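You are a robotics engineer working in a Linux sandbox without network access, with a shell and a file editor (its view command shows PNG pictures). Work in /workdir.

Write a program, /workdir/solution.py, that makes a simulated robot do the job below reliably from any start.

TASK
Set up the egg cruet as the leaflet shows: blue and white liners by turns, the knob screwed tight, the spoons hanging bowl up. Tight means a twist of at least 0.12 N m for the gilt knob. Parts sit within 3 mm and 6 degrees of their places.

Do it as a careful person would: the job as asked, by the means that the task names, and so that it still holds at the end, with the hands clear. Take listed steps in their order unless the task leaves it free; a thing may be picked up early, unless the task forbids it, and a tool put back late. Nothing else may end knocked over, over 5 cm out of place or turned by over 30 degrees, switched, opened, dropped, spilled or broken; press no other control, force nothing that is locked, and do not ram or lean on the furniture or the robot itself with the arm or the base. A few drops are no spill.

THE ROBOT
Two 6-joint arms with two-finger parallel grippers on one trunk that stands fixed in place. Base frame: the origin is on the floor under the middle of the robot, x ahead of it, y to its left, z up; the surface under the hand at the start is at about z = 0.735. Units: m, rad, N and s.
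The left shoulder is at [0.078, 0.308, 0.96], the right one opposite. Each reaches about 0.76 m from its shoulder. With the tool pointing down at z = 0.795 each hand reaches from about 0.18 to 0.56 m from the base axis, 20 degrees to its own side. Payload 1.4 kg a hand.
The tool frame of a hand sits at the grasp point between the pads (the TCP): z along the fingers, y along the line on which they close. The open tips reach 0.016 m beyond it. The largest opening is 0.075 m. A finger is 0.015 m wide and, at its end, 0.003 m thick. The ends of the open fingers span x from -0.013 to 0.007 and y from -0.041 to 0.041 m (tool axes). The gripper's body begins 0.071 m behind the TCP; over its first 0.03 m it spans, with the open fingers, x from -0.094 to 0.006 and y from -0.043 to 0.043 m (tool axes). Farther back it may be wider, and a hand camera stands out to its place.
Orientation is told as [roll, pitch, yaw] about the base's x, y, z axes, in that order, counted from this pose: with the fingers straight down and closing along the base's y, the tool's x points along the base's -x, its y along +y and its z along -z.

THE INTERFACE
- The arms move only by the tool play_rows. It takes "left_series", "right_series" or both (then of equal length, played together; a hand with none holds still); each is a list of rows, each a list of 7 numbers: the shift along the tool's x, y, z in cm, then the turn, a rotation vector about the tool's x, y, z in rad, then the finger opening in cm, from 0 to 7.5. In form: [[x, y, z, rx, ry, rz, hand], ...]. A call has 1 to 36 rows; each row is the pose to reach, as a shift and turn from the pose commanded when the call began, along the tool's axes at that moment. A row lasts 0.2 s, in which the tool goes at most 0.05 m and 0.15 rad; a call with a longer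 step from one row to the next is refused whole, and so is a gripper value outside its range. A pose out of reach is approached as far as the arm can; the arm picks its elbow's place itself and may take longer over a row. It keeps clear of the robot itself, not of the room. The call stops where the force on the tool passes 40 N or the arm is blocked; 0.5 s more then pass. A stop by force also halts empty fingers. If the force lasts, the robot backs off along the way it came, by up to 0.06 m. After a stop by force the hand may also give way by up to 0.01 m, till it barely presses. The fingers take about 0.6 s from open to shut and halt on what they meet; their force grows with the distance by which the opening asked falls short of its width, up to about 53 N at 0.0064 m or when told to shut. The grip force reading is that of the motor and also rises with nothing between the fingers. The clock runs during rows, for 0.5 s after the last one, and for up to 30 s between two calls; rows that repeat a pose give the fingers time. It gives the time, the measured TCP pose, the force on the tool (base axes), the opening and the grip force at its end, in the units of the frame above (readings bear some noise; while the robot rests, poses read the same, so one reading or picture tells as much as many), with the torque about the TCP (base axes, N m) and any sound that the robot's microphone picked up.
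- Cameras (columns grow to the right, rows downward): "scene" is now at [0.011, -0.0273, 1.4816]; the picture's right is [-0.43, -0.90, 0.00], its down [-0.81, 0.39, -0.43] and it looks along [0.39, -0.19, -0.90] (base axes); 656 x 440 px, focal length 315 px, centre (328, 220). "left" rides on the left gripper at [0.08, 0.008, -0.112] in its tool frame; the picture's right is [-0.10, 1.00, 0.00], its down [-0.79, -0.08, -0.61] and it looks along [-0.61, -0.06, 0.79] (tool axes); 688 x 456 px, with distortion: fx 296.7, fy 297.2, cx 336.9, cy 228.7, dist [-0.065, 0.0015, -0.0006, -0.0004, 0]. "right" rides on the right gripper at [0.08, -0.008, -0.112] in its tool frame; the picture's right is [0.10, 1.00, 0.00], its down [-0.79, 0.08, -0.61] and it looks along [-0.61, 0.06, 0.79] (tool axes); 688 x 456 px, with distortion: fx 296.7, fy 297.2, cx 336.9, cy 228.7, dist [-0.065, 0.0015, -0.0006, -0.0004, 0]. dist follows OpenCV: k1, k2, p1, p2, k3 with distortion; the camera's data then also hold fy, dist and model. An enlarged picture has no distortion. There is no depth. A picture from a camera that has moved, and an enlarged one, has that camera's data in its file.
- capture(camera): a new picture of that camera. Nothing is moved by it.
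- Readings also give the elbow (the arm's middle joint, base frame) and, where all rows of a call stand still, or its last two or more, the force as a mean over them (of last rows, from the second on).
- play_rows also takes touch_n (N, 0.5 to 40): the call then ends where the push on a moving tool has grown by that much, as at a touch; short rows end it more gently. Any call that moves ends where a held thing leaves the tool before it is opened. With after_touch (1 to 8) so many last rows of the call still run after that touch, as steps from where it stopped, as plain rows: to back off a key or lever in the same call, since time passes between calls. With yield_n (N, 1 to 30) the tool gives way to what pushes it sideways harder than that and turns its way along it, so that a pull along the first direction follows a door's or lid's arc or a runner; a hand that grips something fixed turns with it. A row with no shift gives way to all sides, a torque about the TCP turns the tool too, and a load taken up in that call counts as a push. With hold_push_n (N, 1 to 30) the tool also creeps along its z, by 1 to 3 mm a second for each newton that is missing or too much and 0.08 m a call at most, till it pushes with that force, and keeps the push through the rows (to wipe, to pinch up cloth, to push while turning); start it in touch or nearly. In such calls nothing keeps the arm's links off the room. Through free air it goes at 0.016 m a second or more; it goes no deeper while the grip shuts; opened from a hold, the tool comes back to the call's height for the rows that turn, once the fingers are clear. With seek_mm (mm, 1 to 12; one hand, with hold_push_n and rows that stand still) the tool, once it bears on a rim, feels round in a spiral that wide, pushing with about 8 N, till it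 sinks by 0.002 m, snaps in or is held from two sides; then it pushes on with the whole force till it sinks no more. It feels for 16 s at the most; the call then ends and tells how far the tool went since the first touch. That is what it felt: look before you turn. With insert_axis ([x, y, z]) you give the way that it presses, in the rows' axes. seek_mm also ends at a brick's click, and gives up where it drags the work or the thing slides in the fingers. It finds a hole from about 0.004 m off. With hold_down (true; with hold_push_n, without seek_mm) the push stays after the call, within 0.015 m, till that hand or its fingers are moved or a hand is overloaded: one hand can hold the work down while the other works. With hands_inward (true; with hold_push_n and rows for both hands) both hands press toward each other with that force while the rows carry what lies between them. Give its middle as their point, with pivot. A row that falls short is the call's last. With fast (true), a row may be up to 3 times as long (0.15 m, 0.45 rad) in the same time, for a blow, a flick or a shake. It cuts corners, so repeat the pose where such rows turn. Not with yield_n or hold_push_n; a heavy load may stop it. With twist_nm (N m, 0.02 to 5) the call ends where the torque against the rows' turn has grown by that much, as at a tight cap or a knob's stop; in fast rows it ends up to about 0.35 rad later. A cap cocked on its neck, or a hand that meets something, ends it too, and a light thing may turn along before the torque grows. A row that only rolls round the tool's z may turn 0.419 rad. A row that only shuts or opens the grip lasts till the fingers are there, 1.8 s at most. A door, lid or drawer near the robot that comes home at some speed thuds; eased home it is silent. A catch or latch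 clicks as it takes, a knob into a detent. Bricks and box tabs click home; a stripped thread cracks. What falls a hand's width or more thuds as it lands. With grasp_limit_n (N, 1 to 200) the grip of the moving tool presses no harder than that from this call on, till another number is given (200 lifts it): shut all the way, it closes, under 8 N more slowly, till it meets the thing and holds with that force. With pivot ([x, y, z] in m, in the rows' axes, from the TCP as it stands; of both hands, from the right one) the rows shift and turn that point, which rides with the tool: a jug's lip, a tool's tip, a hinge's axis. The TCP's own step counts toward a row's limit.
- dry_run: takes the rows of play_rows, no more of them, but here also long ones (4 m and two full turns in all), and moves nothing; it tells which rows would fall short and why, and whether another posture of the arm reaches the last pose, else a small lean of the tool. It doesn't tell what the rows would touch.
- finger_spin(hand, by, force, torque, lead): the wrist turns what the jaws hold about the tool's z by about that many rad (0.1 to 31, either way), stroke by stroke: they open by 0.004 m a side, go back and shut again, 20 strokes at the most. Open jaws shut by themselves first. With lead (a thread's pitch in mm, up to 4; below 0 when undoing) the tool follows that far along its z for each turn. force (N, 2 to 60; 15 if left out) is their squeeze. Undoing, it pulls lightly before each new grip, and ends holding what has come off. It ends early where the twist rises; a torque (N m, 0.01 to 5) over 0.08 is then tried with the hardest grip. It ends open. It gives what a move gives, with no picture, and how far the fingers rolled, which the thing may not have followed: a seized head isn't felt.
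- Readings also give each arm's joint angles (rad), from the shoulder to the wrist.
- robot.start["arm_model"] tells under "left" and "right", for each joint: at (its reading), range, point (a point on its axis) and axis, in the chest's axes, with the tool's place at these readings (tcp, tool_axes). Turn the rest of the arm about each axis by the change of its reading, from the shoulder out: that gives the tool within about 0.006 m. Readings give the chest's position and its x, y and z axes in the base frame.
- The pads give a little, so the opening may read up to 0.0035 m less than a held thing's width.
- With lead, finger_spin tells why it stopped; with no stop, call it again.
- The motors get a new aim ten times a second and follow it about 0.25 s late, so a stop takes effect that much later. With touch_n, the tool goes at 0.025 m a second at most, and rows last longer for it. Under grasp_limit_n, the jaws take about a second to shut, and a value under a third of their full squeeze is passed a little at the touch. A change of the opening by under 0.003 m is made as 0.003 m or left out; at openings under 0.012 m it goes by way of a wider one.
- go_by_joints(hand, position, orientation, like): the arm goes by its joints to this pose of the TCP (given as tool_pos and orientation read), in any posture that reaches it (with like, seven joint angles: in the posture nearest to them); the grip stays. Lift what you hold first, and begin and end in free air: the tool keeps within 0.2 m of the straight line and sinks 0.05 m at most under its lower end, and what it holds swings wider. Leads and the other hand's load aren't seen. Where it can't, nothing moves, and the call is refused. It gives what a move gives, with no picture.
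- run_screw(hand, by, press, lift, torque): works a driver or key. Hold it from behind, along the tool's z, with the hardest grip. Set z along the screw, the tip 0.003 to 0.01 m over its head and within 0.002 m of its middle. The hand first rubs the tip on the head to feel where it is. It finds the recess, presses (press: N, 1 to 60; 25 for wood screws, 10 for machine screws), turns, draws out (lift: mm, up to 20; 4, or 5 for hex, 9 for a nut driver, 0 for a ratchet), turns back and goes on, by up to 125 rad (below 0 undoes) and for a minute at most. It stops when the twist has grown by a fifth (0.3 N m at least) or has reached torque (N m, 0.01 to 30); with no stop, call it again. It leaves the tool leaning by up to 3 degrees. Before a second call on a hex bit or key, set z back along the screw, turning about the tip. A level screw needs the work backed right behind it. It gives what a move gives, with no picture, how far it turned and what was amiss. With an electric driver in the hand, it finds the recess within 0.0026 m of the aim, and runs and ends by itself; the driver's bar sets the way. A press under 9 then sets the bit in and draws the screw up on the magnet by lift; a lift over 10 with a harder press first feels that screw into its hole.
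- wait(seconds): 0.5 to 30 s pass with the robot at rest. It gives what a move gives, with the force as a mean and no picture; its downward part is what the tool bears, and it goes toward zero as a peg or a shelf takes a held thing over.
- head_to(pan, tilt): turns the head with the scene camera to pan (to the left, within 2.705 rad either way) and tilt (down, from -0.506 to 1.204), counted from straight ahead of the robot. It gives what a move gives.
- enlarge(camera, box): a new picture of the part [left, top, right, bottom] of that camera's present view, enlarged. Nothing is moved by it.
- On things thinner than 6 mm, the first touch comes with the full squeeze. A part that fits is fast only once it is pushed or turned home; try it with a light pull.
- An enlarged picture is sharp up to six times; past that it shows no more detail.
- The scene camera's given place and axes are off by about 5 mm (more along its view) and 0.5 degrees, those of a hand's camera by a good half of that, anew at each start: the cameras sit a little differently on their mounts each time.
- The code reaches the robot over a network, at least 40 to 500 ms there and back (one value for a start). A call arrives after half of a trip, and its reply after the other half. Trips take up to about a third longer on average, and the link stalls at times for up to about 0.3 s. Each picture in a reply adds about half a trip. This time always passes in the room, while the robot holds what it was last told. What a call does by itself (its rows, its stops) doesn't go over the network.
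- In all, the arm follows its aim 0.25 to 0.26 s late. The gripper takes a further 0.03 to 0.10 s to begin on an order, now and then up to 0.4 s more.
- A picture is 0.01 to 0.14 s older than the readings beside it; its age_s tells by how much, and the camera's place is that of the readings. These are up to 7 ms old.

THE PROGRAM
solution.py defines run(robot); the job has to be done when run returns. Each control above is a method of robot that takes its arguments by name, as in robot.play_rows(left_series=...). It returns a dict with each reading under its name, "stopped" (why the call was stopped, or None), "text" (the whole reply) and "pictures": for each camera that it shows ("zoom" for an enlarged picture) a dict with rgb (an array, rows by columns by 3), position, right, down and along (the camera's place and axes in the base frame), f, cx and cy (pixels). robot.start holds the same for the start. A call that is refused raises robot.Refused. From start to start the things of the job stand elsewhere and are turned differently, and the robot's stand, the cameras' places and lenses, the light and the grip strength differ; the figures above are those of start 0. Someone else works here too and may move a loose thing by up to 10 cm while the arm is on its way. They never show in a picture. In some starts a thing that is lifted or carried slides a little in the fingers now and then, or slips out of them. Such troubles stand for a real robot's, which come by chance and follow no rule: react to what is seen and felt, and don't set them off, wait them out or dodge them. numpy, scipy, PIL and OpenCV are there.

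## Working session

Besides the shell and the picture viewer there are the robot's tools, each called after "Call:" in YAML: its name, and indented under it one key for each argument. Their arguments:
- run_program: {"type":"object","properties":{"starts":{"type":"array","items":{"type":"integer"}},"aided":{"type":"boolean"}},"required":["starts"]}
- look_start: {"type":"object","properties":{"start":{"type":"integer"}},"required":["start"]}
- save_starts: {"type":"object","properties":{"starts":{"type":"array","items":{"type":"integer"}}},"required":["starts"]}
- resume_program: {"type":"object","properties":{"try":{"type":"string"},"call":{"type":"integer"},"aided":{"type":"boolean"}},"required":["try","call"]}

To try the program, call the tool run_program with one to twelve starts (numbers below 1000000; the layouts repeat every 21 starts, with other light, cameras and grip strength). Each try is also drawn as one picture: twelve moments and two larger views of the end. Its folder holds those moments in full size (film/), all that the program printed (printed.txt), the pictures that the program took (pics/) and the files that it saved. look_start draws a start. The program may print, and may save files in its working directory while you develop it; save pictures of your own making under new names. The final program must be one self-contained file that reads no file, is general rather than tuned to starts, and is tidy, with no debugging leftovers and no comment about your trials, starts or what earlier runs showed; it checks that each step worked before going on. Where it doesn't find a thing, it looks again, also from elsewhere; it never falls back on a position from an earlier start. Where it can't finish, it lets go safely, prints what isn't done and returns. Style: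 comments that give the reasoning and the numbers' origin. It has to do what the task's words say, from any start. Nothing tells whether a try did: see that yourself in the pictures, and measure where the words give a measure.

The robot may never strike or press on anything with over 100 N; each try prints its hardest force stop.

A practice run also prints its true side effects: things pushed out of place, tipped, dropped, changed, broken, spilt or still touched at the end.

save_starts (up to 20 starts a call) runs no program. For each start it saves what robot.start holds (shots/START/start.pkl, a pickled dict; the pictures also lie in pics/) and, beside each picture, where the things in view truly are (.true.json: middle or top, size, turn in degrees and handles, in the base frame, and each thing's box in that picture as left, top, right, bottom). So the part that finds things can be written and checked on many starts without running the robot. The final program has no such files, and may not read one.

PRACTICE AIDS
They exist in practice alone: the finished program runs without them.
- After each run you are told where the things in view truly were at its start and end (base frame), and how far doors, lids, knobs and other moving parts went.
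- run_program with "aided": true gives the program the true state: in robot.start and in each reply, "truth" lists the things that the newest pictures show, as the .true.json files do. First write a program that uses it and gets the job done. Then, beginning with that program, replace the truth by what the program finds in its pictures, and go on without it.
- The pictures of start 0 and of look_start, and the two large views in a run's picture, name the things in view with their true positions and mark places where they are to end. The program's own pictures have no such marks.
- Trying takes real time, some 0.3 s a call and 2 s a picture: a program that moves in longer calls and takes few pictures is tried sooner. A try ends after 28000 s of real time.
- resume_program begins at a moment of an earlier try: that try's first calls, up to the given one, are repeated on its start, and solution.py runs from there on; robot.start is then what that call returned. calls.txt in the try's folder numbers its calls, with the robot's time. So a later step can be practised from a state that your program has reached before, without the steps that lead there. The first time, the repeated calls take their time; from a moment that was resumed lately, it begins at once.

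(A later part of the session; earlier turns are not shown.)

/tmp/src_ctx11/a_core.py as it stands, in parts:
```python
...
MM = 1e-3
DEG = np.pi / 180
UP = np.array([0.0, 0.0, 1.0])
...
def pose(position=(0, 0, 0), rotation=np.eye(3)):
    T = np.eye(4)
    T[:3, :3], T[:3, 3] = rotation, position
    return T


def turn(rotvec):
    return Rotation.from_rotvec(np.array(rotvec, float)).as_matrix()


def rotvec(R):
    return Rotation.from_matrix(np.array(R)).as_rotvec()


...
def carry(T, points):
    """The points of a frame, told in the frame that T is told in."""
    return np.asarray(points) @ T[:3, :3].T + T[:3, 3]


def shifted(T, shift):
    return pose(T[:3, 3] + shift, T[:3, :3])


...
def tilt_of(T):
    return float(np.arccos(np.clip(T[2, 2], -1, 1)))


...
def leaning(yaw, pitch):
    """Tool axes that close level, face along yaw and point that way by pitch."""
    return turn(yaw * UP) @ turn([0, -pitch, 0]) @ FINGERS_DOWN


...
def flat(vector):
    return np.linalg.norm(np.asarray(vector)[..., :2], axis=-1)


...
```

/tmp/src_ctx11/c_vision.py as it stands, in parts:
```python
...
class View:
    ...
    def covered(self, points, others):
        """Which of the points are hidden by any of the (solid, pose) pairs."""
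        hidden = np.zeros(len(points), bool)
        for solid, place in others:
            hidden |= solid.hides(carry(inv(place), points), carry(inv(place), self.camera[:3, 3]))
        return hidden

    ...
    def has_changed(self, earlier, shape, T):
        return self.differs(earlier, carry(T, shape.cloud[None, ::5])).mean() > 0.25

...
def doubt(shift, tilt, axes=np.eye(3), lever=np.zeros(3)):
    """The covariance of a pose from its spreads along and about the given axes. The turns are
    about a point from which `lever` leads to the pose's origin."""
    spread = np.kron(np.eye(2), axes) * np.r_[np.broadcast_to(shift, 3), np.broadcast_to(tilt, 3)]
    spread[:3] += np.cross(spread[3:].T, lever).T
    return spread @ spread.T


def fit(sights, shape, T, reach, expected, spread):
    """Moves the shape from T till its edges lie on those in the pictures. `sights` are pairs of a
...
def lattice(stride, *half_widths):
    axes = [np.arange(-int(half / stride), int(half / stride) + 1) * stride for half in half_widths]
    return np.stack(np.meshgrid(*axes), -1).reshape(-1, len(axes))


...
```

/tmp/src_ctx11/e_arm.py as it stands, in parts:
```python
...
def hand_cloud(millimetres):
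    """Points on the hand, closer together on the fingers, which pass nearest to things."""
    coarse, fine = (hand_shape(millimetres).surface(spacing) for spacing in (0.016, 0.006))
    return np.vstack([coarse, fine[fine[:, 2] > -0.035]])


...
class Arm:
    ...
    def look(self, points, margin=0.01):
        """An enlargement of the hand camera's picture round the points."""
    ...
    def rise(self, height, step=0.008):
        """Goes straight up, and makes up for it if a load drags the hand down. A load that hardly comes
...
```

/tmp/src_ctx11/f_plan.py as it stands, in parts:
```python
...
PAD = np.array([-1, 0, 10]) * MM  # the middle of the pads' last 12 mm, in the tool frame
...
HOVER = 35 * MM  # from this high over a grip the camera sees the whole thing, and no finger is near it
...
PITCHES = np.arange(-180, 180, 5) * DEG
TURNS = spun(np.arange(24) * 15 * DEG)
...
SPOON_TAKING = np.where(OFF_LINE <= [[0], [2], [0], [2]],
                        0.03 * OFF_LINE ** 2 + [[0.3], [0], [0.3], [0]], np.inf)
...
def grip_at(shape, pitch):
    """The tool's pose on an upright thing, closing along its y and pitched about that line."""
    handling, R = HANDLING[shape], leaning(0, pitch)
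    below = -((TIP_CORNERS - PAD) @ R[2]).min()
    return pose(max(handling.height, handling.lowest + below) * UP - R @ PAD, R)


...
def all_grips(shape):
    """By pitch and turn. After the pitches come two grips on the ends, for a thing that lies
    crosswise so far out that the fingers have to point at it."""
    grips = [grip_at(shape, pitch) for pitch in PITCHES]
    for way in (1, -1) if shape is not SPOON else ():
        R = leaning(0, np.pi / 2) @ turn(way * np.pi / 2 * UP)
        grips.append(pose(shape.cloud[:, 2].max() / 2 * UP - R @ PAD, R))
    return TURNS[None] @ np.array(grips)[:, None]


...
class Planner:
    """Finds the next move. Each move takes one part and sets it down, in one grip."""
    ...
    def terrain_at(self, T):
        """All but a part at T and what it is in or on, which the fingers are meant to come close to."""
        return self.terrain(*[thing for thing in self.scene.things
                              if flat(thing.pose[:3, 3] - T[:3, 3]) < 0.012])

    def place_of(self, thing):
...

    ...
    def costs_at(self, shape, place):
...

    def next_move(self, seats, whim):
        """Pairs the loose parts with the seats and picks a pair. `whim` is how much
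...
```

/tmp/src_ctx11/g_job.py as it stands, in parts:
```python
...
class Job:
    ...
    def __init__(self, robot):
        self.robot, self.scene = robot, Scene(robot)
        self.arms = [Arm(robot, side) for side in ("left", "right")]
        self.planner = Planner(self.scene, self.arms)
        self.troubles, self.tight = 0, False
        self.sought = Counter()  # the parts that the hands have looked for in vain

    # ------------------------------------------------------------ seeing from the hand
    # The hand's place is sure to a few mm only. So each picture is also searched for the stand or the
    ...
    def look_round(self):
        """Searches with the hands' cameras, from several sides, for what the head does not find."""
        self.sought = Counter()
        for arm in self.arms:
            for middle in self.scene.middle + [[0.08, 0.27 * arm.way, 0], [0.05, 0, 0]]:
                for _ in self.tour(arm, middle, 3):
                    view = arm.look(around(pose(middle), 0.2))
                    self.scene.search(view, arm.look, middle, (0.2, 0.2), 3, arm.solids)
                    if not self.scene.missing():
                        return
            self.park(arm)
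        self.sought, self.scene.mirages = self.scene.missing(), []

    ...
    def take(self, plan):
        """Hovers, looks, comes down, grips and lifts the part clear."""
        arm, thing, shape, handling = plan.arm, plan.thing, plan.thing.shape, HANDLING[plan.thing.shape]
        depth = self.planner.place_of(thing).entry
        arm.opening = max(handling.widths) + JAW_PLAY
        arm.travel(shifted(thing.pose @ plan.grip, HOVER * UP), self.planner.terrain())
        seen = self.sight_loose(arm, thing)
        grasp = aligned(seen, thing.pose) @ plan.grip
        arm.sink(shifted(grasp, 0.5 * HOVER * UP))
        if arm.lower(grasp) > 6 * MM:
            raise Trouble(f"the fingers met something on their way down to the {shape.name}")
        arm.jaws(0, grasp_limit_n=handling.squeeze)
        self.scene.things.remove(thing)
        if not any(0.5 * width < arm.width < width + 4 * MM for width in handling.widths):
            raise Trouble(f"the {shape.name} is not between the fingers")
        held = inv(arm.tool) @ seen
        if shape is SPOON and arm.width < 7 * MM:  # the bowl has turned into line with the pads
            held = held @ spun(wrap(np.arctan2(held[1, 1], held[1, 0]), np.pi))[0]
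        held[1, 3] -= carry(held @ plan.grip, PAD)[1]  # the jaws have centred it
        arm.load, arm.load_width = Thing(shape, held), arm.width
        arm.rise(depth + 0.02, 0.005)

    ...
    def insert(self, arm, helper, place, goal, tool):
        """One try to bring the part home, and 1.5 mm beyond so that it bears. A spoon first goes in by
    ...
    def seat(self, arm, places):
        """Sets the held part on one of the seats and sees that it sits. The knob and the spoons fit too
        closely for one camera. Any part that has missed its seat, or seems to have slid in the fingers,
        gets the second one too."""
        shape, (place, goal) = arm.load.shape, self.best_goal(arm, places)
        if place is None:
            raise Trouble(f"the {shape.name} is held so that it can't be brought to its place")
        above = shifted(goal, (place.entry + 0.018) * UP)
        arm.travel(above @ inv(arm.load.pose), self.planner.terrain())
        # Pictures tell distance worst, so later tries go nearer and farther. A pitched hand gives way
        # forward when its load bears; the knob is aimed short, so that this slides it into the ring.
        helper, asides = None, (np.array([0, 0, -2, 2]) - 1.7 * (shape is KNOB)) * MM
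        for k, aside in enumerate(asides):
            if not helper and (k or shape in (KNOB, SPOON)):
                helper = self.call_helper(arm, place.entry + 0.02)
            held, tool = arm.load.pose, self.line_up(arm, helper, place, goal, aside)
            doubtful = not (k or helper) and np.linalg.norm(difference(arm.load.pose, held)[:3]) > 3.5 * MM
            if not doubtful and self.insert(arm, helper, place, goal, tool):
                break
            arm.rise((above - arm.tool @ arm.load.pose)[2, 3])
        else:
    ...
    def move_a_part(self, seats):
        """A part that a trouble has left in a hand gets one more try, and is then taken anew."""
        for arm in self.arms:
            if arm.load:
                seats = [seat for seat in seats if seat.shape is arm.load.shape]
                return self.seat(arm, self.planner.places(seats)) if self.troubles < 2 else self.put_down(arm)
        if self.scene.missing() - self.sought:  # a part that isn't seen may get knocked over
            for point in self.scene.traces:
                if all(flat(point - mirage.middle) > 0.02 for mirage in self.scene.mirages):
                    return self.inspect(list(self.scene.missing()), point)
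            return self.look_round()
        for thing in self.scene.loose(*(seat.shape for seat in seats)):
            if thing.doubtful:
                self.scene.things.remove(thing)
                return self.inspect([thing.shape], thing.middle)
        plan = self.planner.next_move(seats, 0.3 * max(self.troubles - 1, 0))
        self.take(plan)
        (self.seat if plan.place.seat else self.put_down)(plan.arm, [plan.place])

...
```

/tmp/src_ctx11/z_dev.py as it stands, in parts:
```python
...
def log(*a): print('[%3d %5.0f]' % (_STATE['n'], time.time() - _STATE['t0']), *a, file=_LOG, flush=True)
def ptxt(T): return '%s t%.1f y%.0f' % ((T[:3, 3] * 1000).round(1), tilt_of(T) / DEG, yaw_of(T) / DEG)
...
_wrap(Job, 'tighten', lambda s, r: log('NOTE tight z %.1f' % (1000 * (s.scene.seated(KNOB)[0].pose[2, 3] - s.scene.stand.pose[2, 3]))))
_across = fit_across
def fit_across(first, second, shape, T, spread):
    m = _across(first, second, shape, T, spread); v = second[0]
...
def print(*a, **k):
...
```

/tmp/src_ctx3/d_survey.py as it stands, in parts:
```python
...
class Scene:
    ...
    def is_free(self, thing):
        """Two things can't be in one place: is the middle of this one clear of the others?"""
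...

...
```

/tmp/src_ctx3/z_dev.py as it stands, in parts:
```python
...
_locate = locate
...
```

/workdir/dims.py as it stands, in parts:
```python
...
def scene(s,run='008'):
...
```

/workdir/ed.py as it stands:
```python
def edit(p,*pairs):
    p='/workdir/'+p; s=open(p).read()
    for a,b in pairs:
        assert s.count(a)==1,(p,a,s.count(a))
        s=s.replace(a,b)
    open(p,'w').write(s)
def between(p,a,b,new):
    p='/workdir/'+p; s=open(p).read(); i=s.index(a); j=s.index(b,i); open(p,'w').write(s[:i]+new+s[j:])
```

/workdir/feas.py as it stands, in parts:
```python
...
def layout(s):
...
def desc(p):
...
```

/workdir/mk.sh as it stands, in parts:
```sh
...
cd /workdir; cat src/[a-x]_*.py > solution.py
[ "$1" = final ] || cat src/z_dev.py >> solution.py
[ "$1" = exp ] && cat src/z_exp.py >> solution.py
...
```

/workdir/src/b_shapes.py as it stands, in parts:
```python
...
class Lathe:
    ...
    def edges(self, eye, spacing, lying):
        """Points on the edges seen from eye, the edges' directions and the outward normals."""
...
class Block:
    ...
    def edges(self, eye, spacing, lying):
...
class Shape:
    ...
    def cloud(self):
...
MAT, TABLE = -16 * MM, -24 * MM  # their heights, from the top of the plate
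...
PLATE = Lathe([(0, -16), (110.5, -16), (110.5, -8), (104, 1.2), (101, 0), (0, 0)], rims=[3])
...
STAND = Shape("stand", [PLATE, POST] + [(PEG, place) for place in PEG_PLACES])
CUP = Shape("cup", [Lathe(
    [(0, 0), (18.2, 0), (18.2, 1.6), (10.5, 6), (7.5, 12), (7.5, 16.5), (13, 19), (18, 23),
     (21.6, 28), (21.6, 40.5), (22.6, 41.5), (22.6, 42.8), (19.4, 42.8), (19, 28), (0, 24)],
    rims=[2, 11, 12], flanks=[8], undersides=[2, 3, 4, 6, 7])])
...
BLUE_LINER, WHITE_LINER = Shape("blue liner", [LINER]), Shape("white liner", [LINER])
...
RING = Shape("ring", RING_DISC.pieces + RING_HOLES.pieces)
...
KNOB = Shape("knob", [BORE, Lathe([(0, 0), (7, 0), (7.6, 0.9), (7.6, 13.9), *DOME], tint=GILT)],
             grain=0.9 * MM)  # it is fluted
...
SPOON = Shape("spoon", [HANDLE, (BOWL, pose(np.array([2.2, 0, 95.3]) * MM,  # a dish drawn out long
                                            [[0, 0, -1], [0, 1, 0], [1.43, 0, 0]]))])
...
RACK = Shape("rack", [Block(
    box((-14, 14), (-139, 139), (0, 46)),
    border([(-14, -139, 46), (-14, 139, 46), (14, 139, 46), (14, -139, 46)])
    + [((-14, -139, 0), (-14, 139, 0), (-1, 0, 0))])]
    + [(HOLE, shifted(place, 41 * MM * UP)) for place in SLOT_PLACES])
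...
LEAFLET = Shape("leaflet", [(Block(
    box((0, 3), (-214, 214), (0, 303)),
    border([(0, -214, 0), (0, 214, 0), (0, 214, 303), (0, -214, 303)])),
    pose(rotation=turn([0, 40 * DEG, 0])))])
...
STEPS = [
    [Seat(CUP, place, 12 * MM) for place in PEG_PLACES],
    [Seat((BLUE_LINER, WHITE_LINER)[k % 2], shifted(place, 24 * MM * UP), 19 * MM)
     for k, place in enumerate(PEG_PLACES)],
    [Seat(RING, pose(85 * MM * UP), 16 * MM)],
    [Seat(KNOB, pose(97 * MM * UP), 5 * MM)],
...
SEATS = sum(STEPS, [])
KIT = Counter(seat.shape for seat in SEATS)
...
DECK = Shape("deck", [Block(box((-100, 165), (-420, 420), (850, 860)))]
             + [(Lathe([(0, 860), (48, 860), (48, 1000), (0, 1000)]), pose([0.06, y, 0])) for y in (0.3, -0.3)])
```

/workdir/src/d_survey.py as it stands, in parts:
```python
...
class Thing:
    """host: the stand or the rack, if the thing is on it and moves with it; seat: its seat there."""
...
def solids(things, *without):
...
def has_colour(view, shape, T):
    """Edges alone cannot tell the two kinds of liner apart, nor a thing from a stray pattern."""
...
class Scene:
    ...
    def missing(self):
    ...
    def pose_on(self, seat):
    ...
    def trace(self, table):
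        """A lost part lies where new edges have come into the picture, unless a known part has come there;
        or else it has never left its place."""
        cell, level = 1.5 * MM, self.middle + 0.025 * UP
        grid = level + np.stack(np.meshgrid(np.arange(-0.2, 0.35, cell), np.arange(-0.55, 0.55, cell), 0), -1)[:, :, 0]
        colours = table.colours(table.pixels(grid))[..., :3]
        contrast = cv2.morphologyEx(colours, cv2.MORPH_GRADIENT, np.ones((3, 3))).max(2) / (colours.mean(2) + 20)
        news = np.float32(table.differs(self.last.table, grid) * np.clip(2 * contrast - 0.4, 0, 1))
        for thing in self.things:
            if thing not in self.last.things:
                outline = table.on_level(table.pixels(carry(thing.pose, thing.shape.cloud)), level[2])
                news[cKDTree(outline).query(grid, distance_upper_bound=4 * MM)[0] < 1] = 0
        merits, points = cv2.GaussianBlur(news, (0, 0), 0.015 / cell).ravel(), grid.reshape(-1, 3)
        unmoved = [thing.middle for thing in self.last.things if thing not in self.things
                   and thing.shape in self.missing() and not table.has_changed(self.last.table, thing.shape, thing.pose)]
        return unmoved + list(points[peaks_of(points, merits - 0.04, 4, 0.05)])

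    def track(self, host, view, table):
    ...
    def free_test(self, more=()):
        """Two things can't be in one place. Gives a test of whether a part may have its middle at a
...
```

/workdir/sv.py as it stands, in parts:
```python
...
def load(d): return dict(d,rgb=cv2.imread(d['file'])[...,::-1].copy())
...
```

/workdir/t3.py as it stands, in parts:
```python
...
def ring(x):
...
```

View /workdir/pics/r.png

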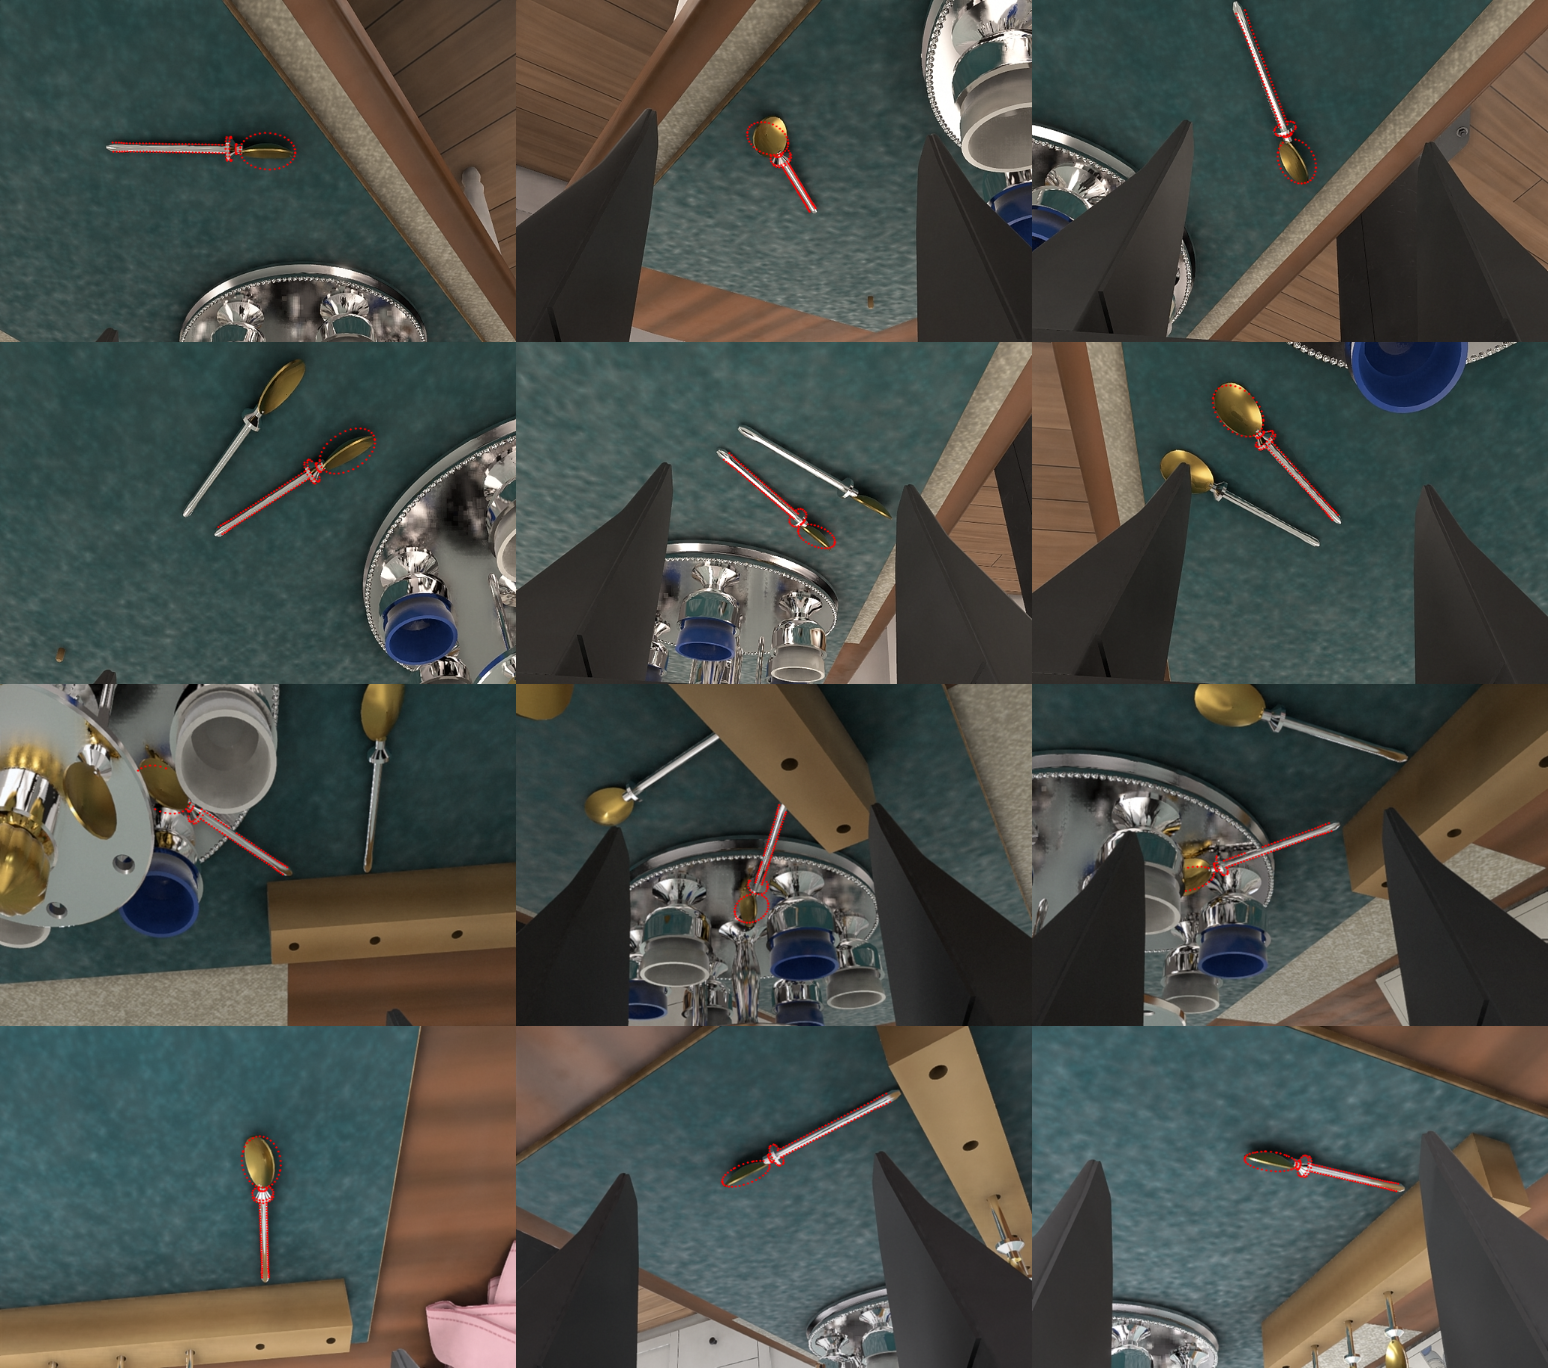

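```bash
cd /workdir; cat > /tmp/e2.py <<'E'
import sys; sys.path.insert(0,'/workdir')
from ed import *
edit('src/g_job.py',
('''        arm.rise(depth + 0.02, 0.005)''','''        arm.rise(max(depth + 0.02, HOVER), 0.005)'''),
('''        # Pictures tell distance worst, so later tries go nearer and farther. A pitched hand gives way
        # forward when its load bears; the knob is aimed short, so that this slides it into the ring.
        helper, asides = None, (np.array([0, 0, -2, 2]) - 1.7 * (shape is KNOB)) * MM
''','''        # Pictures tell distance worst, so later tries go farther and nearer. A pitched hand gives way
        # forward when its load bears; what fits closely is aimed short, so that this slides it in.
        helper, asides = None, (np.array([0, 0, 1.7, -1.7]) - 1.2 * (shape in (KNOB, SPOON))) * MM
'''),
('''"""A part that a trouble has left in a hand gets one more try, and is then taken anew."""''','''"""A part that a trouble has left in a hand gets two more tries, and is then taken anew."""'''),
('''if self.troubles < 2 else''','''if self.troubles < 3 else'''),
('''        self.sought = Counter()  # the parts that the hands have looked for in vain
''','''        self.sought = Counter()  # the parts that the hands have looked for in vain
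        self.searches_left = 4  # each takes minutes, and more of them would show nothing new
'''),
('''        self.sought = Counter()
        for arm in self.arms:
            for middle''','''        self.searches_left -= 1
        for arm in self.arms if self.searches_left >= 0 else ():
            for middle'''),
('''                    if not self.scene.missing():
                        return
''','''                    if not self.scene.missing():
                        self.sought = Counter()
                        return
'''))
edit('src/f_plan.py',
('''    """By pitch and turn. After the pitches come two grips on the ends, for a thing that lies
    crosswise so far out that the fingers have to point at it."""
    grips = [grip_at(shape, pitch) for pitch in PITCHES]
    for way in (1, -1) if shape is not SPOON else ():
        R = leaning(0, np.pi / 2) @ turn(way * np.pi / 2 * UP)
        grips.append(pose(shape.cloud[:, 2].max() / 2 * UP - R @ PAD, R))
    return''','''    """By pitch and turn. After the pitches come grips that only serve to move a lying thing: on a spoon's
    stem, if its bowl is hemmed in; on the ends of a part so far out that the fingers have to point at it."""
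    grips, across = [grip_at(shape, pitch) for pitch in PITCHES], leaning(0, np.pi / 2)
    if shape is SPOON:
        grips += [pose(height * MM * UP - across @ PAD, across) for height in (15, 35, 55)]
    else:
        ends = [across @ turn(way * np.pi / 2 * UP) for way in (1, -1)]
        grips += [pose(shape.cloud[:, 2].max() / 2 * UP - R @ PAD, R) for R in ends]
    return'''))
E
python /tmp/e2.py; cat feas.py | head -40; cat /tmp/bash_jobs.1000/9a317403e366/stdout
```

```text
from dev import *
class R: pass
def layout(s):
    tr=json.load(open(glob.glob(f'shots/{s}/pics/*scene.true.json')[0]))['things']
    for f in glob.glob(f'shots/{s}/pics/*.true.json'):
        for t in json.load(open(f))['things']:
            if not any(np.allclose(t['centre'],u['centre']) for u in tr): tr.append(t)
    try: tr=pickle.load(open(f'runs/008_start{s}/log.pkl','rb'))[0]['truth']
    except: pass
    sp=min([t['centre'] for t in tr if t['name']=='egg spoon'],key=lambda c:c[1]); S=pose([sp[0]-0.129,sp[1]-0.11,0.759])
    r=R(); r.start=pickle.load(open(f'shots/{s}/start.pkl','rb'))
    sc=Scene(r); sc.stand=Thing(STAND,S); sc.rack=Thing(RACK,pose([sp[0],sp[1]+0.125,0.743])); sc.middle=S[:3,3]+MAT*UP
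    sc.things+=[sc.stand,sc.rack]+[Thing(SPOON,sc.rack.pose@p,sc.rack) for p in SLOT_PLACES]
    for t in tr:
        sh={'silver':CUP,'blue':BLUE_LINER,'white':WHITE_LINER,'spoon':RING}.get(t['name'].split()[0])
        if sh: sc.things.append(Thing(sh,pose([*t['centre'][:2],t['foot_top_z'][0]+(0.005 if t['tilt'] else 0)],turn((t['yaw']+30)*DEG*UP))))
    return sc,[Arm(r,'left'),Arm(r,'right')]
def desc(p):
    turn_=yaw_of(p.grip@pose(rotation=FINGERS_DOWN))/DEG
    return '%s%+.0f%s/%.1f%s'%(p.arm.side[0],np.arctan2(p.grip[2,0]*-1,-p.grip[2,2])/DEG,'y%.0f'%turn_ if p.thing.shape is SPOON else '',p.cost,'' if p.place.seat else '*')
def seat_all(sc,steps):
    for seats in steps:
        for seat in seats:
            l=sc.loose(seat.shape)
            if l: sc.things.remove(l[0])
            sc.things.append(Thing(seat.shape,sc.stand.pose@seat.place,sc.stand,seat))
if __name__=='__main__':
  for s in map(int,sys.argv[2:]):
    t0=time.time(); sc,arms=layout(s); P=Planner(sc,arms); out=[]
    for k,seats in enumerate(STEPS):
        if str(k) not in sys.argv[1]: seat_all(sc,[seats]); continue
        out.append('|')
        while sc.open_seats(seats):
            try: p=P.next_move(sc.open_seats(seats),0)
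            except Trouble as e: out.append(str(e)); break
            out.append(desc(p)); p.thing.pose=p.place.pose; p.thing.seat=p.place.seat; p.thing.host=sc.stand if p.place.seat else None
    print(s,sc.stand.pose[:2,3].round(2),' '.join(out),'%.0fs'%(time.time()-t0),flush=True)
```

```bash
cat /tmp/bash_jobs.1000/9a317403e366/stdout /tmp/bash_jobs.1000/9a317403e366/stderr; ls /tmp/bash_jobs.1000/9a317403e366; ps aux --sort=-%cpu | head -4 | cut -c1-200
```

```text
pid
stderr
stdout
waiter
USER       PID %CPU %MEM    VSZ   RSS TTY      STAT START   TIME COMMAND
root         1  0.5  0.3  67780 15344 ?        S<Ll Dec27   5:01 /process_api --firecracker-init --addr 0.0.0.0:2024 --max-ws-buffer-size 32768 --block-local-connections --log-vsock-port 5002 --contro
```

```bash
cd /workdir; export OMP_NUM_THREADS=1 OPENBLAS_NUM_THREADS=1; cat > t54.py <<'E'
from feas import *
def lie(tip,tilt,head,roll): return pose(np.array(tip)*MM,turn(head*DEG*UP)@turn([0,tilt*DEG,0])@turn(roll*DEG*UP))
names={s.name:s for s in (STAND,CUP,BLUE_LINER,WHITE_LINER,RING,KNOB,SPOON,RACK,LEAFLET,DECK)}
for s,n,T in ((18,789,lie([476,103,757],92,-130,40)),(18,682,lie([481,147,743],87,178,0)),(3,778,lie([482,113,754],93,-100,40)),(4,951,lie([525,112,748],86,179,50)),(10,1091,lie([392,-275,743],87,143,50))):
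    d=pickle.load(open('runs/031_start%d/insp%d.pkl'%(s,n),'rb')); sc,arms=layout(s)
    sc.things=[Thing(names[k],P) for k,P in d['things'] if k!='spoon' or tilt_of(P)<.3]; sc.stand=[t for t in sc.things if t.shape is STAND][0]; sc.middle=sc.stand.pose[:3,3]+MAT*UP
    for t in sc.things:
        if t.shape in KIT: t.seat=SEATS[0]
    sp=Thing(SPOON,T); sc.things.append(sp); P=Planner(sc,arms); out=[]; t0=time.time()
    seats=[st for st in STEPS[4] if all(flat((sc.pose_on(st)-t.pose)[:3,3])>.01 for t in sc.things)]
    for _ in range(4):
        try: p=P.next_move(seats,0)
        except Trouble as e: out.append(str(e)); break
        out.append(desc(p)+' z%.0f'%(carry(p.grip,PAD)[2]*1000)); sp.pose=p.place.pose
        if p.place.seat: break
    print(s,n,out,'%.0fs'%(time.time()-t0))
E
python t54.py; cat /tmp/bash_jobs.1000/9a317403e366/stdout
```

```text
18 789 ['no hand can bring the spoon to its place'] 3s
18 682 ['r+50y0/2.8 z95'] 1s
3 778 ['no hand can bring the spoon to its place'] 2s
4 951 ['l-85y120/5.5* z95', 'l+50y0/2.0 z95'] 2s
10 1091 ['r-85y120/6.2* z95', 'r+50y0/2.6 z95'] 2s
```

```bash
cd /workdir; export OMP_NUM_THREADS=1 OPENBLAS_NUM_THREADS=1; cat > /tmp/e3.py <<'E'
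import sys; sys.path.insert(0,'/workdir')
from ed import *
edit('src/f_plan.py',
('''    grips, across = [grip_at(shape, pitch) for pitch in PITCHES], leaning(0, np.pi / 2)
    if shape is SPOON:
        grips += [pose(height * MM * UP - across @ PAD, across) for height in (15, 35, 55)]
    else:
        ends = [across @ turn(way * np.pi / 2 * UP) for way in (1, -1)]
        grips += [pose(shape.cloud[:, 2].max() / 2 * UP - R @ PAD, R) for R in ends]
    return TURNS[None] @ np.array(grips)[:, None]''','''    if shape is SPOON:
        extras = product((15 * MM, 35 * MM, 55 * MM), [leaning(0, a * DEG) for a in (-110, -90, -70, 70, 90, 110)])
    else:
        extras = [(shape.cloud[:, 2].max() / 2, leaning(0, np.pi / 2) @ turn(a * DEG * UP)) for a in (90, -90)]
    grips = [grip_at(shape, pitch) for pitch in PITCHES] + [pose(z * UP - R @ PAD, R) for z, R in extras]
    return TURNS[None] @ np.array(grips)[:, None]'''))
E
python /tmp/e3.py; python t54.py; cat /tmp/bash_jobs.1000/9a317403e366/stdout; grep -E "inspected spoon" runs/031_start3/log.txt
```

```text
18 789 ['no hand can bring the spoon to its place'] 4s
18 682 ['r+50y0/2.8 z95'] 1s
3 778 ['no hand can bring the spoon to its place'] 2s
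4 951 ['l-85y120/5.5* z95', 'l+50y0/2.0 z95'] 2s
10 1091 ['r-85y120/6.2* z95', 'r+50y0/2.6 z95'] 2s
[672  1192] NOTE inspected spoon [470.8 311.7 740.9] t87.3 y-120
[778  1485] NOTE inspected spoon [482.9 113.1 754.1] t93.8 y129
[888  1848] NOTE inspected spoon [436.8 258.9 742.5] t87.6 y-78
[921  1977] NOTE inspected spoon [257.5  74.5 747.6] t86.7 y116
[954  2113] NOTE inspected spoon [375.4 155.7 743.8] t86.2 y153
```

```bash
cd /workdir; export OMP_NUM_THREADS=1 OPENBLAS_NUM_THREADS=1; ls runs/031_start3/film | tail -4; ls runs/031_start3; cat /tmp/bash_jobs.1000/9a317403e366/stdout
```

```text
08_1161s.png
09_1432s.png
10_1774s.png
11_2121s.png
calls.txt
film
film.png
insp415.pkl
insp443.pkl
insp471.pkl
insp499.pkl
insp672.pkl
insp778.pkl
insp888.pkl
insp921.pkl
insp954.pkl
lag.pkl
log.txt
pics
printed.txt
rec.pkl
solution.py
```

```bash
cd /workdir; for i in $(seq 40); do [ -f /tmp/bash_jobs.1000/9a317403e366/rc ] && break; sleep 5; done; cat /tmp/bash_jobs.1000/9a317403e366/stdout
```

```text
10:768 spoon 5 0.71 [527. 126. 736.] t86 h-177 roll 22 52s
10:950 spoon 5 0.79 [524. 220. 741.] t87 h162 roll 12 50s
10:1091 spoon 5 0.58 [ 394. -275.  741.] t88 h143 roll 124 50s
10:1110 spoon 5 0.77 [ 393. -272.  742.] t87 h143 roll 134 51s
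10:1129 spoon none
10:1173 spoon none
10:1261 spoon 5 0.78 [493. 208. 744.] t86 h-179 roll 150 52s
10:1301 spoon 5 0.67 [ 396. -264.  746.] t91 h138 roll -22 46s
10:1353 spoon 5 0.67 [ 411. -249.  741.] t87 h132 roll 127 44s
10:1372 spoon 5 0.60 [ 400. -269.  743.] t89 h148 roll 127 43s
10:1391 spoon 5 0.67 [ 411. -252.  742.] t87 h132 roll 127 46s
10:1410 spoon none
18:682 spoon 5 0.67 [482. 149. 748.] t87 h-179 roll -16 43s
18:789 spoon 2 0.66 [474.  99. 753.] t82 h-137 roll 94 43s
18:806 spoon none
18:823 spoon none
18:869 spoon none
18:913 spoon 4 0.52 [421.  48. 759.] t98 h43 roll -64 49s
4:951 spoon 5 0.70 [526. 114. 749.] t87 h179 roll -135 48s
4:967 spoon 5 0.66 [527. 113. 747.] t86 h179 roll -130 50s
4:983 spoon none
4:999 spoon none
4:1052 spoon none
4:1121 spoon none
```

View /workdir/pics/r.png

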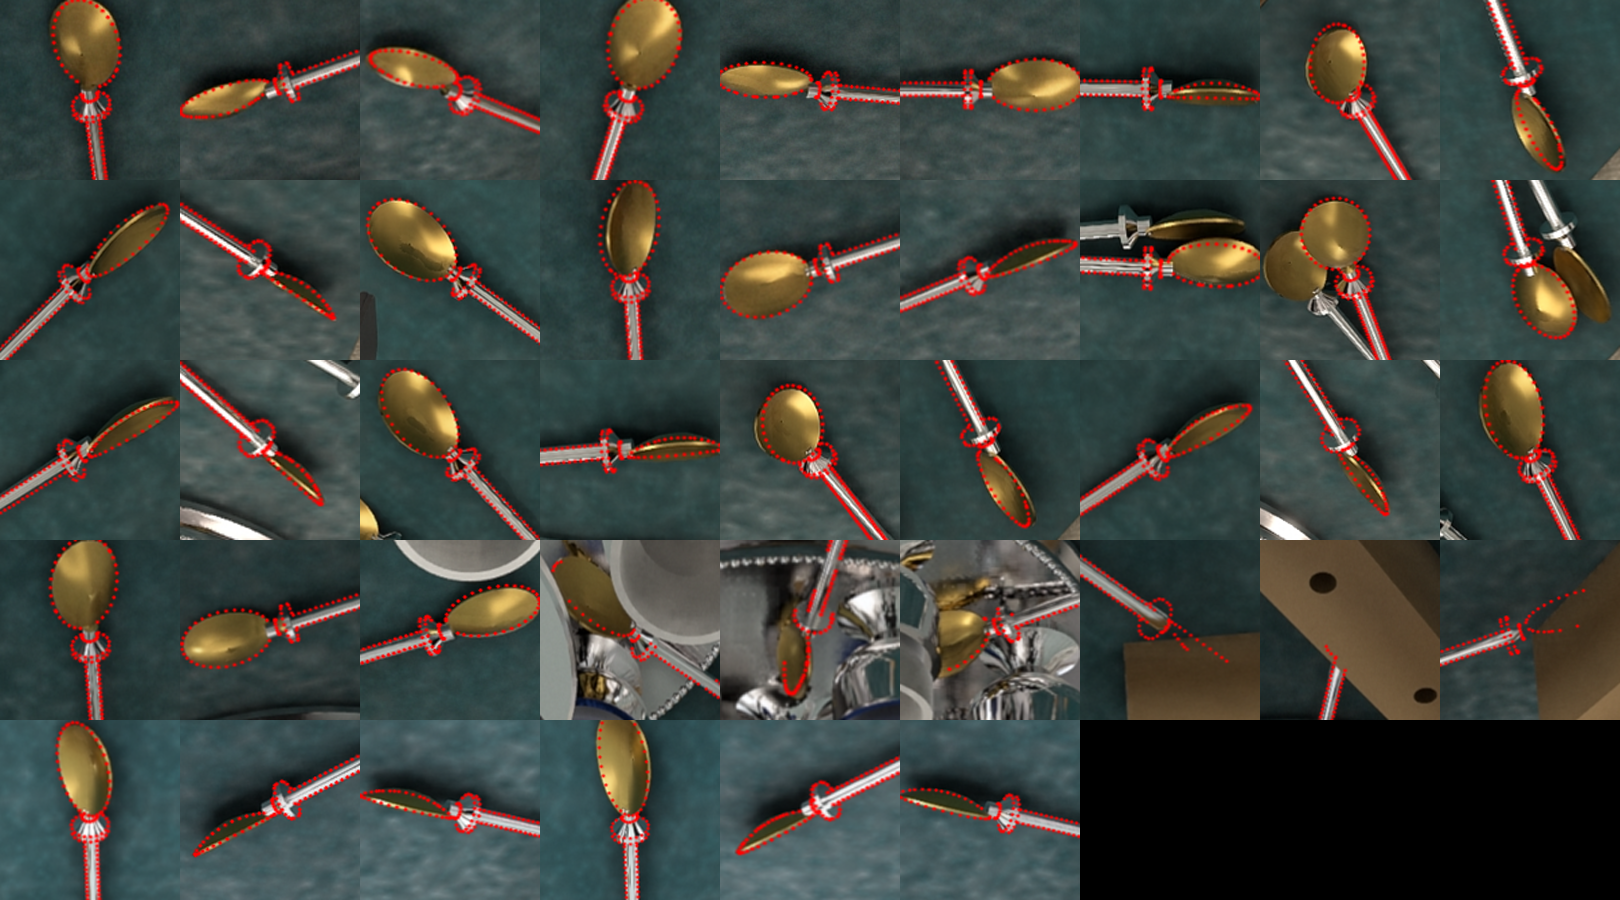

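```bash
cd /workdir; export OMP_NUM_THREADS=1 OPENBLAS_NUM_THREADS=1; cat > t55.py <<'E'
from feas import *
def lie(tip,tilt,head,roll): return pose(np.array(tip)*MM,turn(head*DEG*UP)@turn([0,tilt*DEG,0])@turn(roll*DEG*UP))
names={s.name:s for s in (STAND,CUP,BLUE_LINER,WHITE_LINER,RING,KNOB,SPOON,RACK,LEAFLET,DECK)}
for s,n,T in ((18,789,lie([474,99,753],82,-137,86)),(3,778,lie([482,113,754],93,-102,40))):
    d=pickle.load(open('runs/031_start%d/insp%d.pkl'%(s,n),'rb')); sc,arms=layout(s)
    sc.things=[Thing(names[k],P) for k,P in d['things'] if k!='spoon' or tilt_of(P)<.3]; sc.stand=[t for t in sc.things if t.shape is STAND][0]; sc.middle=sc.stand.pose[:3,3]+MAT*UP
    print(sc.stand.pose[:3,3],[t.pose[:3,3] for t in sc.things if t.shape is RACK])
    sp=Thing(SPOON,T); sc.things.append(sp); P=Planner(sc,arms); pl=P.place_of(sp); print('entry',pl.entry)
    ter=P.terrain_at(T); tools=T@all_grips(SPOON)
    fine=(np.abs(tools[...,2,1])<0.3)&(tools[...,2,2]<-0.35)
    room=np.full(fine.shape,-1.); room[fine]=ter.room(tools[fine],hand_cloud(18))
    print((room.max(1)*1000).round()[-18:], (room.max(1)*1000).round()[:-18].max())
    c=P.costs_at(SPOON,pl); print(np.isfinite(c).sum(),c.min(), np.isfinite(c+SPOON_TAKING).sum())
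E
python t55.py
```

```text
[ 0.3705 -0.0096  0.7603] [array([0.5038, 0.2241, 0.7441])]
entry 0.09593593424167746
[0. 0. 0. 0. 0. 0. 0. 0. 0. 0. 0. 0. 0. 0. 0. 0. 0. 0.] 0.0
0 inf 0
[ 0.3745 -0.0564  0.7606] [array([0.5025, 0.1796, 0.7444])]
entry 0.057954554094197475
[0. 0. 0. 0. 0. 0. 0. 0. 0. 0. 0. 0. 0. 0. 0. 0. 0. 0.] 0.0
0 inf 0
```

View /workdir/runs/031_start3/film/11_2121s.png

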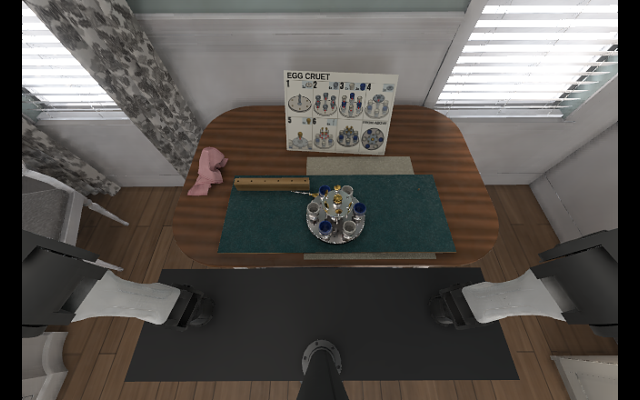

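```bash
cd /workdir; cp /tmp/src_ctx11/f_plan.py src/f_plan.py; sed -i 's/    if reach == 1 \* MM: log(.  CHECK.*$//' src/z_dev.py; python - <<'E'
import sys; sys.path.insert(0,'/workdir')
from ed import *
edit('src/z_dev.py',("_across = fit_across\n","""_locate = locate
def locate(view, shape, guesses, window, spread, others=(), tries=3):
    m = _locate(view, shape, guesses, window, spread, others, tries)
    if tuple(window) == (3 * MM, 3 * MM, 0): log('  CHECK', shape.name, ptxt(guesses[0]), '%.2f' % m.score)
    return m
_across = fit_across
"""))
E
head -c 1500 src/a_core.py | head -5; ls src; cat src/[a-x]_*.py | awk '{n=length($0); if(n>100)a++; if(n>110)b++; if(n>120)c++} END{print NR,a,b,c}'; grep -nE '^.{116,}$' src/[a-x]_*.py | cut -c1-170
```

```text
from collections import Counter, namedtuple
from contextlib import suppress
from copy import copy
from functools import cache, cached_property
from itertools import product
a_core.py
b_shapes.py
c_vision.py
d_survey.py
e_arm.py
f_plan.py
g_job.py
z_dev.py
z_exp.py
2162 133 22 1
src/c_vision.py:250:    places = [locate(view, shape, [T], window, doubt(3 * MM, 0.002), others).pose[:3, 3] for view, others in sights]
src/d_survey.py:346:        grid = level + np.stack(np.meshgrid(np.arange(-0.2, 0.35, cell), np.arange(-0.55, 0.55, cell), 0), -1)[:, :, 0]
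src/d_survey.py:356:                   and thing.shape in self.missing() and not table.has_changed(self.last.table, thing.shape, thing.pose)]
src/d_survey.py:386:            return (is_free(shape, point) and flat(point - self.middle) > PLATE.radius and has_colour(view, shape, T)
src/d_survey.py:390:            leads, found, hiding, is_free = [], [], solids(self.things) + list(others), self.free_test(self.mirages)
src/e_arm.py:132:        return np.c_[100 * poses[:, :3, 3], rotvec(poses[:, :3, :3]), np.full(len(poses), 100 * self.opening)].tolist()
src/g_job.py:64:        firm = max((fit([own], shape, shifted(T, axes @ shift), 1.2 * MM, T, tight)  # mirror images mislead one fit
```

```bash
cd /workdir; export OMP_NUM_THREADS=1 OPENBLAS_NUM_THREADS=1; cat > /tmp/e4.py <<'E'
import sys; sys.path.insert(0,'/workdir')
from ed import *
edit('src/a_core.py',('from collections import Counter','''"""Sets up the egg cruet in the leaflet's order: six cups on the stand's pegs, blue and white liners in
them by turns, the spoon ring on the post, the knob screwed tight on top, six spoons bowl up in the ring.

Things are found by fitting the outlines of simple solids to the pictures' edges. Before each move the
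head looks over the table, so whatever was moved or has fallen is dealt with where it is now. The arms'
readings are off by more than the parts' play, so each hand first finds its own errors by the stand, and
then lines up every part with its seat by sight. Each step is checked; one that has failed raises
Trouble, and the job goes on from a fresh look.

Units are m, rad and N unless a comment says otherwise.
"""
from collections import Counter'''))
edit('src/c_vision.py',('''    places = [locate(view, shape, [T], window, doubt(3 * MM, 0.002), others).pose[:3, 3] for view, others in sights]
''','''    places = [locate(view, shape, [T], window, doubt(3 * MM, 0.002), others).pose[:3, 3]
              for view, others in sights]
'''))
edit('src/d_survey.py',
('''        grid = level + np.stack(np.meshgrid(np.arange(-0.2, 0.35, cell), np.arange(-0.55, 0.55, cell), 0), -1)[:, :, 0]
''','''        xs, ys = np.meshgrid(np.arange(-0.2, 0.35, cell), np.arange(-0.55, 0.55, cell))
        grid = level + np.dstack([xs, ys, 0 * xs])
'''),
('''        unmoved = [thing.middle for thing in self.last.things if thing not in self.things
                   and thing.shape in self.missing() and not table.has_changed(self.last.table, thing.shape, thing.pose)]
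''','''        unmoved = [thing.middle for thing in self.last.things
                   if thing not in self.things and thing.shape in self.missing()
                   and not table.has_changed(self.last.table, thing.shape, thing.pose)]
'''),
('''            return (is_free(shape, point) and flat(point - self.middle) > PLATE.radius and has_colour(view, shape, T)
                    and (not fallen or self.last.table.covered(carry(T, shape.cloud[::40]), hiding).mean() > 0.3))
''','''            if not (is_free(shape, point) and flat(point - self.middle) > PLATE.radius):
                return False
            return has_colour(view, shape, T) and (
                not fallen or self.last.table.covered(carry(T, shape.cloud[::40]), hiding).mean() > 0.3)
'''),
('''            leads, found, hiding, is_free = [], [], solids(self.things) + list(others), self.free_test(self.mirages)
''','''            hiding, is_free = solids(self.things) + list(others), self.free_test(self.mirages)
            leads, found = [], []
'''))
edit('src/e_arm.py',('''        return np.c_[100 * poses[:, :3, 3], rotvec(poses[:, :3, :3]), np.full(len(poses), 100 * self.opening)].tolist()
''','''        openings = np.full(len(poses), self.opening)
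        return np.c_[100 * poses[:, :3, 3], rotvec(poses[:, :3, :3]), 100 * openings].tolist()
'''))
edit('src/g_job.py',('''        firm = max((fit([own], shape, shifted(T, axes @ shift), 1.2 * MM, T, tight)  # mirror images mislead one fit
                    for shift in lattice(1.5 * MM, 2 * MM, 0, 2 * MM)), key=lambda match: match.score)
''','''        shifts = lattice(1.5 * MM, 2 * MM, 0, 2 * MM) @ axes.T  # mirror images may mislead a single fit
        firm = max((fit([own], shape, shifted(T, shift), 1.2 * MM, T, tight) for shift in shifts),
                   key=lambda match: match.score)
'''))
E
python /tmp/e4.py; grep -nE '^.{111,}$' src/[a-x]_*.py | cut -c1-140; ./mk.sh; timeout 550 python fake.py 5 2>&1 | tail -5
```

```text
src/b_shapes.py:223:    return Block(corners), Block(root), Block(box((0, 1), (0, 1), (-90, -91)), np.array(lines) * [1, way, 1], DARK)
src/b_shapes.py:247:             + [(Lathe([(0, 860), (48, 860), (48, 1000), (0, 1000)]), pose([0.06, y, 0])) for y in (0.3, -0.3)])
src/c_vision.py:130:        agreement = ((xx - yy) * (x * x - y * y) + 4 * xy * x * y) / (xx + yy + (0.03 * (brightness + 20)) ** 2)
src/d_survey.py:246:            stand = locate(self.close_view(around(rough, 0.12)), STAND, guesses, (0.006, 0.006, 0), loose, tries=6)
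src/d_survey.py:322:        self.search(table, self.close_view, self.middle + [0.05, 0, -3 * MM], TABLE_HALF, 1 if self.last else 2)
src/d_survey.py:332:        cups = [cup for cup in self.seated(CUP) if all(flat(cup.middle - liner.middle) > 0.02 for liner in liners)]
src/d_survey.py:349:        contrast = cv2.morphologyEx(colours, cv2.MORPH_GRADIENT, np.ones((3, 3))).max(2) / (colours.mean(2) + 20)
src/d_survey.py:442:        return lambda shape, points: tree.query(points, distance_upper_bound=0.02)[0] > thin.get(shape, 16 * MM)
src/e_arm.py:153:            short = "out of reach" in self.reply["text"]  # as after a stop, the robot then aims at where it is
src/g_job.py:87:        match = locate_seated_ring(view, drift @ ring.pose, [Thing(SPOON, drift @ spoon.pose) for spoon in spoons],
src/g_job.py:123:        for heading, pitch, slant, far in product(np.arange(24) * 15 * DEG, range(0, 51, 10), slants, distances):
src/g_job.py:130:        poses = poses[(reserve > 0.01) & (np.abs(q[:, 5]) < 2) & (poses[:, 2, 3] > self.scene.middle[2] + 0.09)]
src/g_job.py:157:        work = arm.chain.inverse([shifted(arm.aimed, nearer + z * UP) for z in np.linspace(0.02, -depth, 6)])[0]
src/g_job.py:268:                arm, arm.width, goals @ inv(arm.load.pose), place.entry, self.planner.terrain_at(place.pose), 0)
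2304 solution.py
Trying again: no hand can bring the ring to its place.
Not finished: no hand can bring the ring to its place.
Not in place: 1 x ring, 1 x knob, 6 x spoon
The knob is not screwed tight.
5 2532
```

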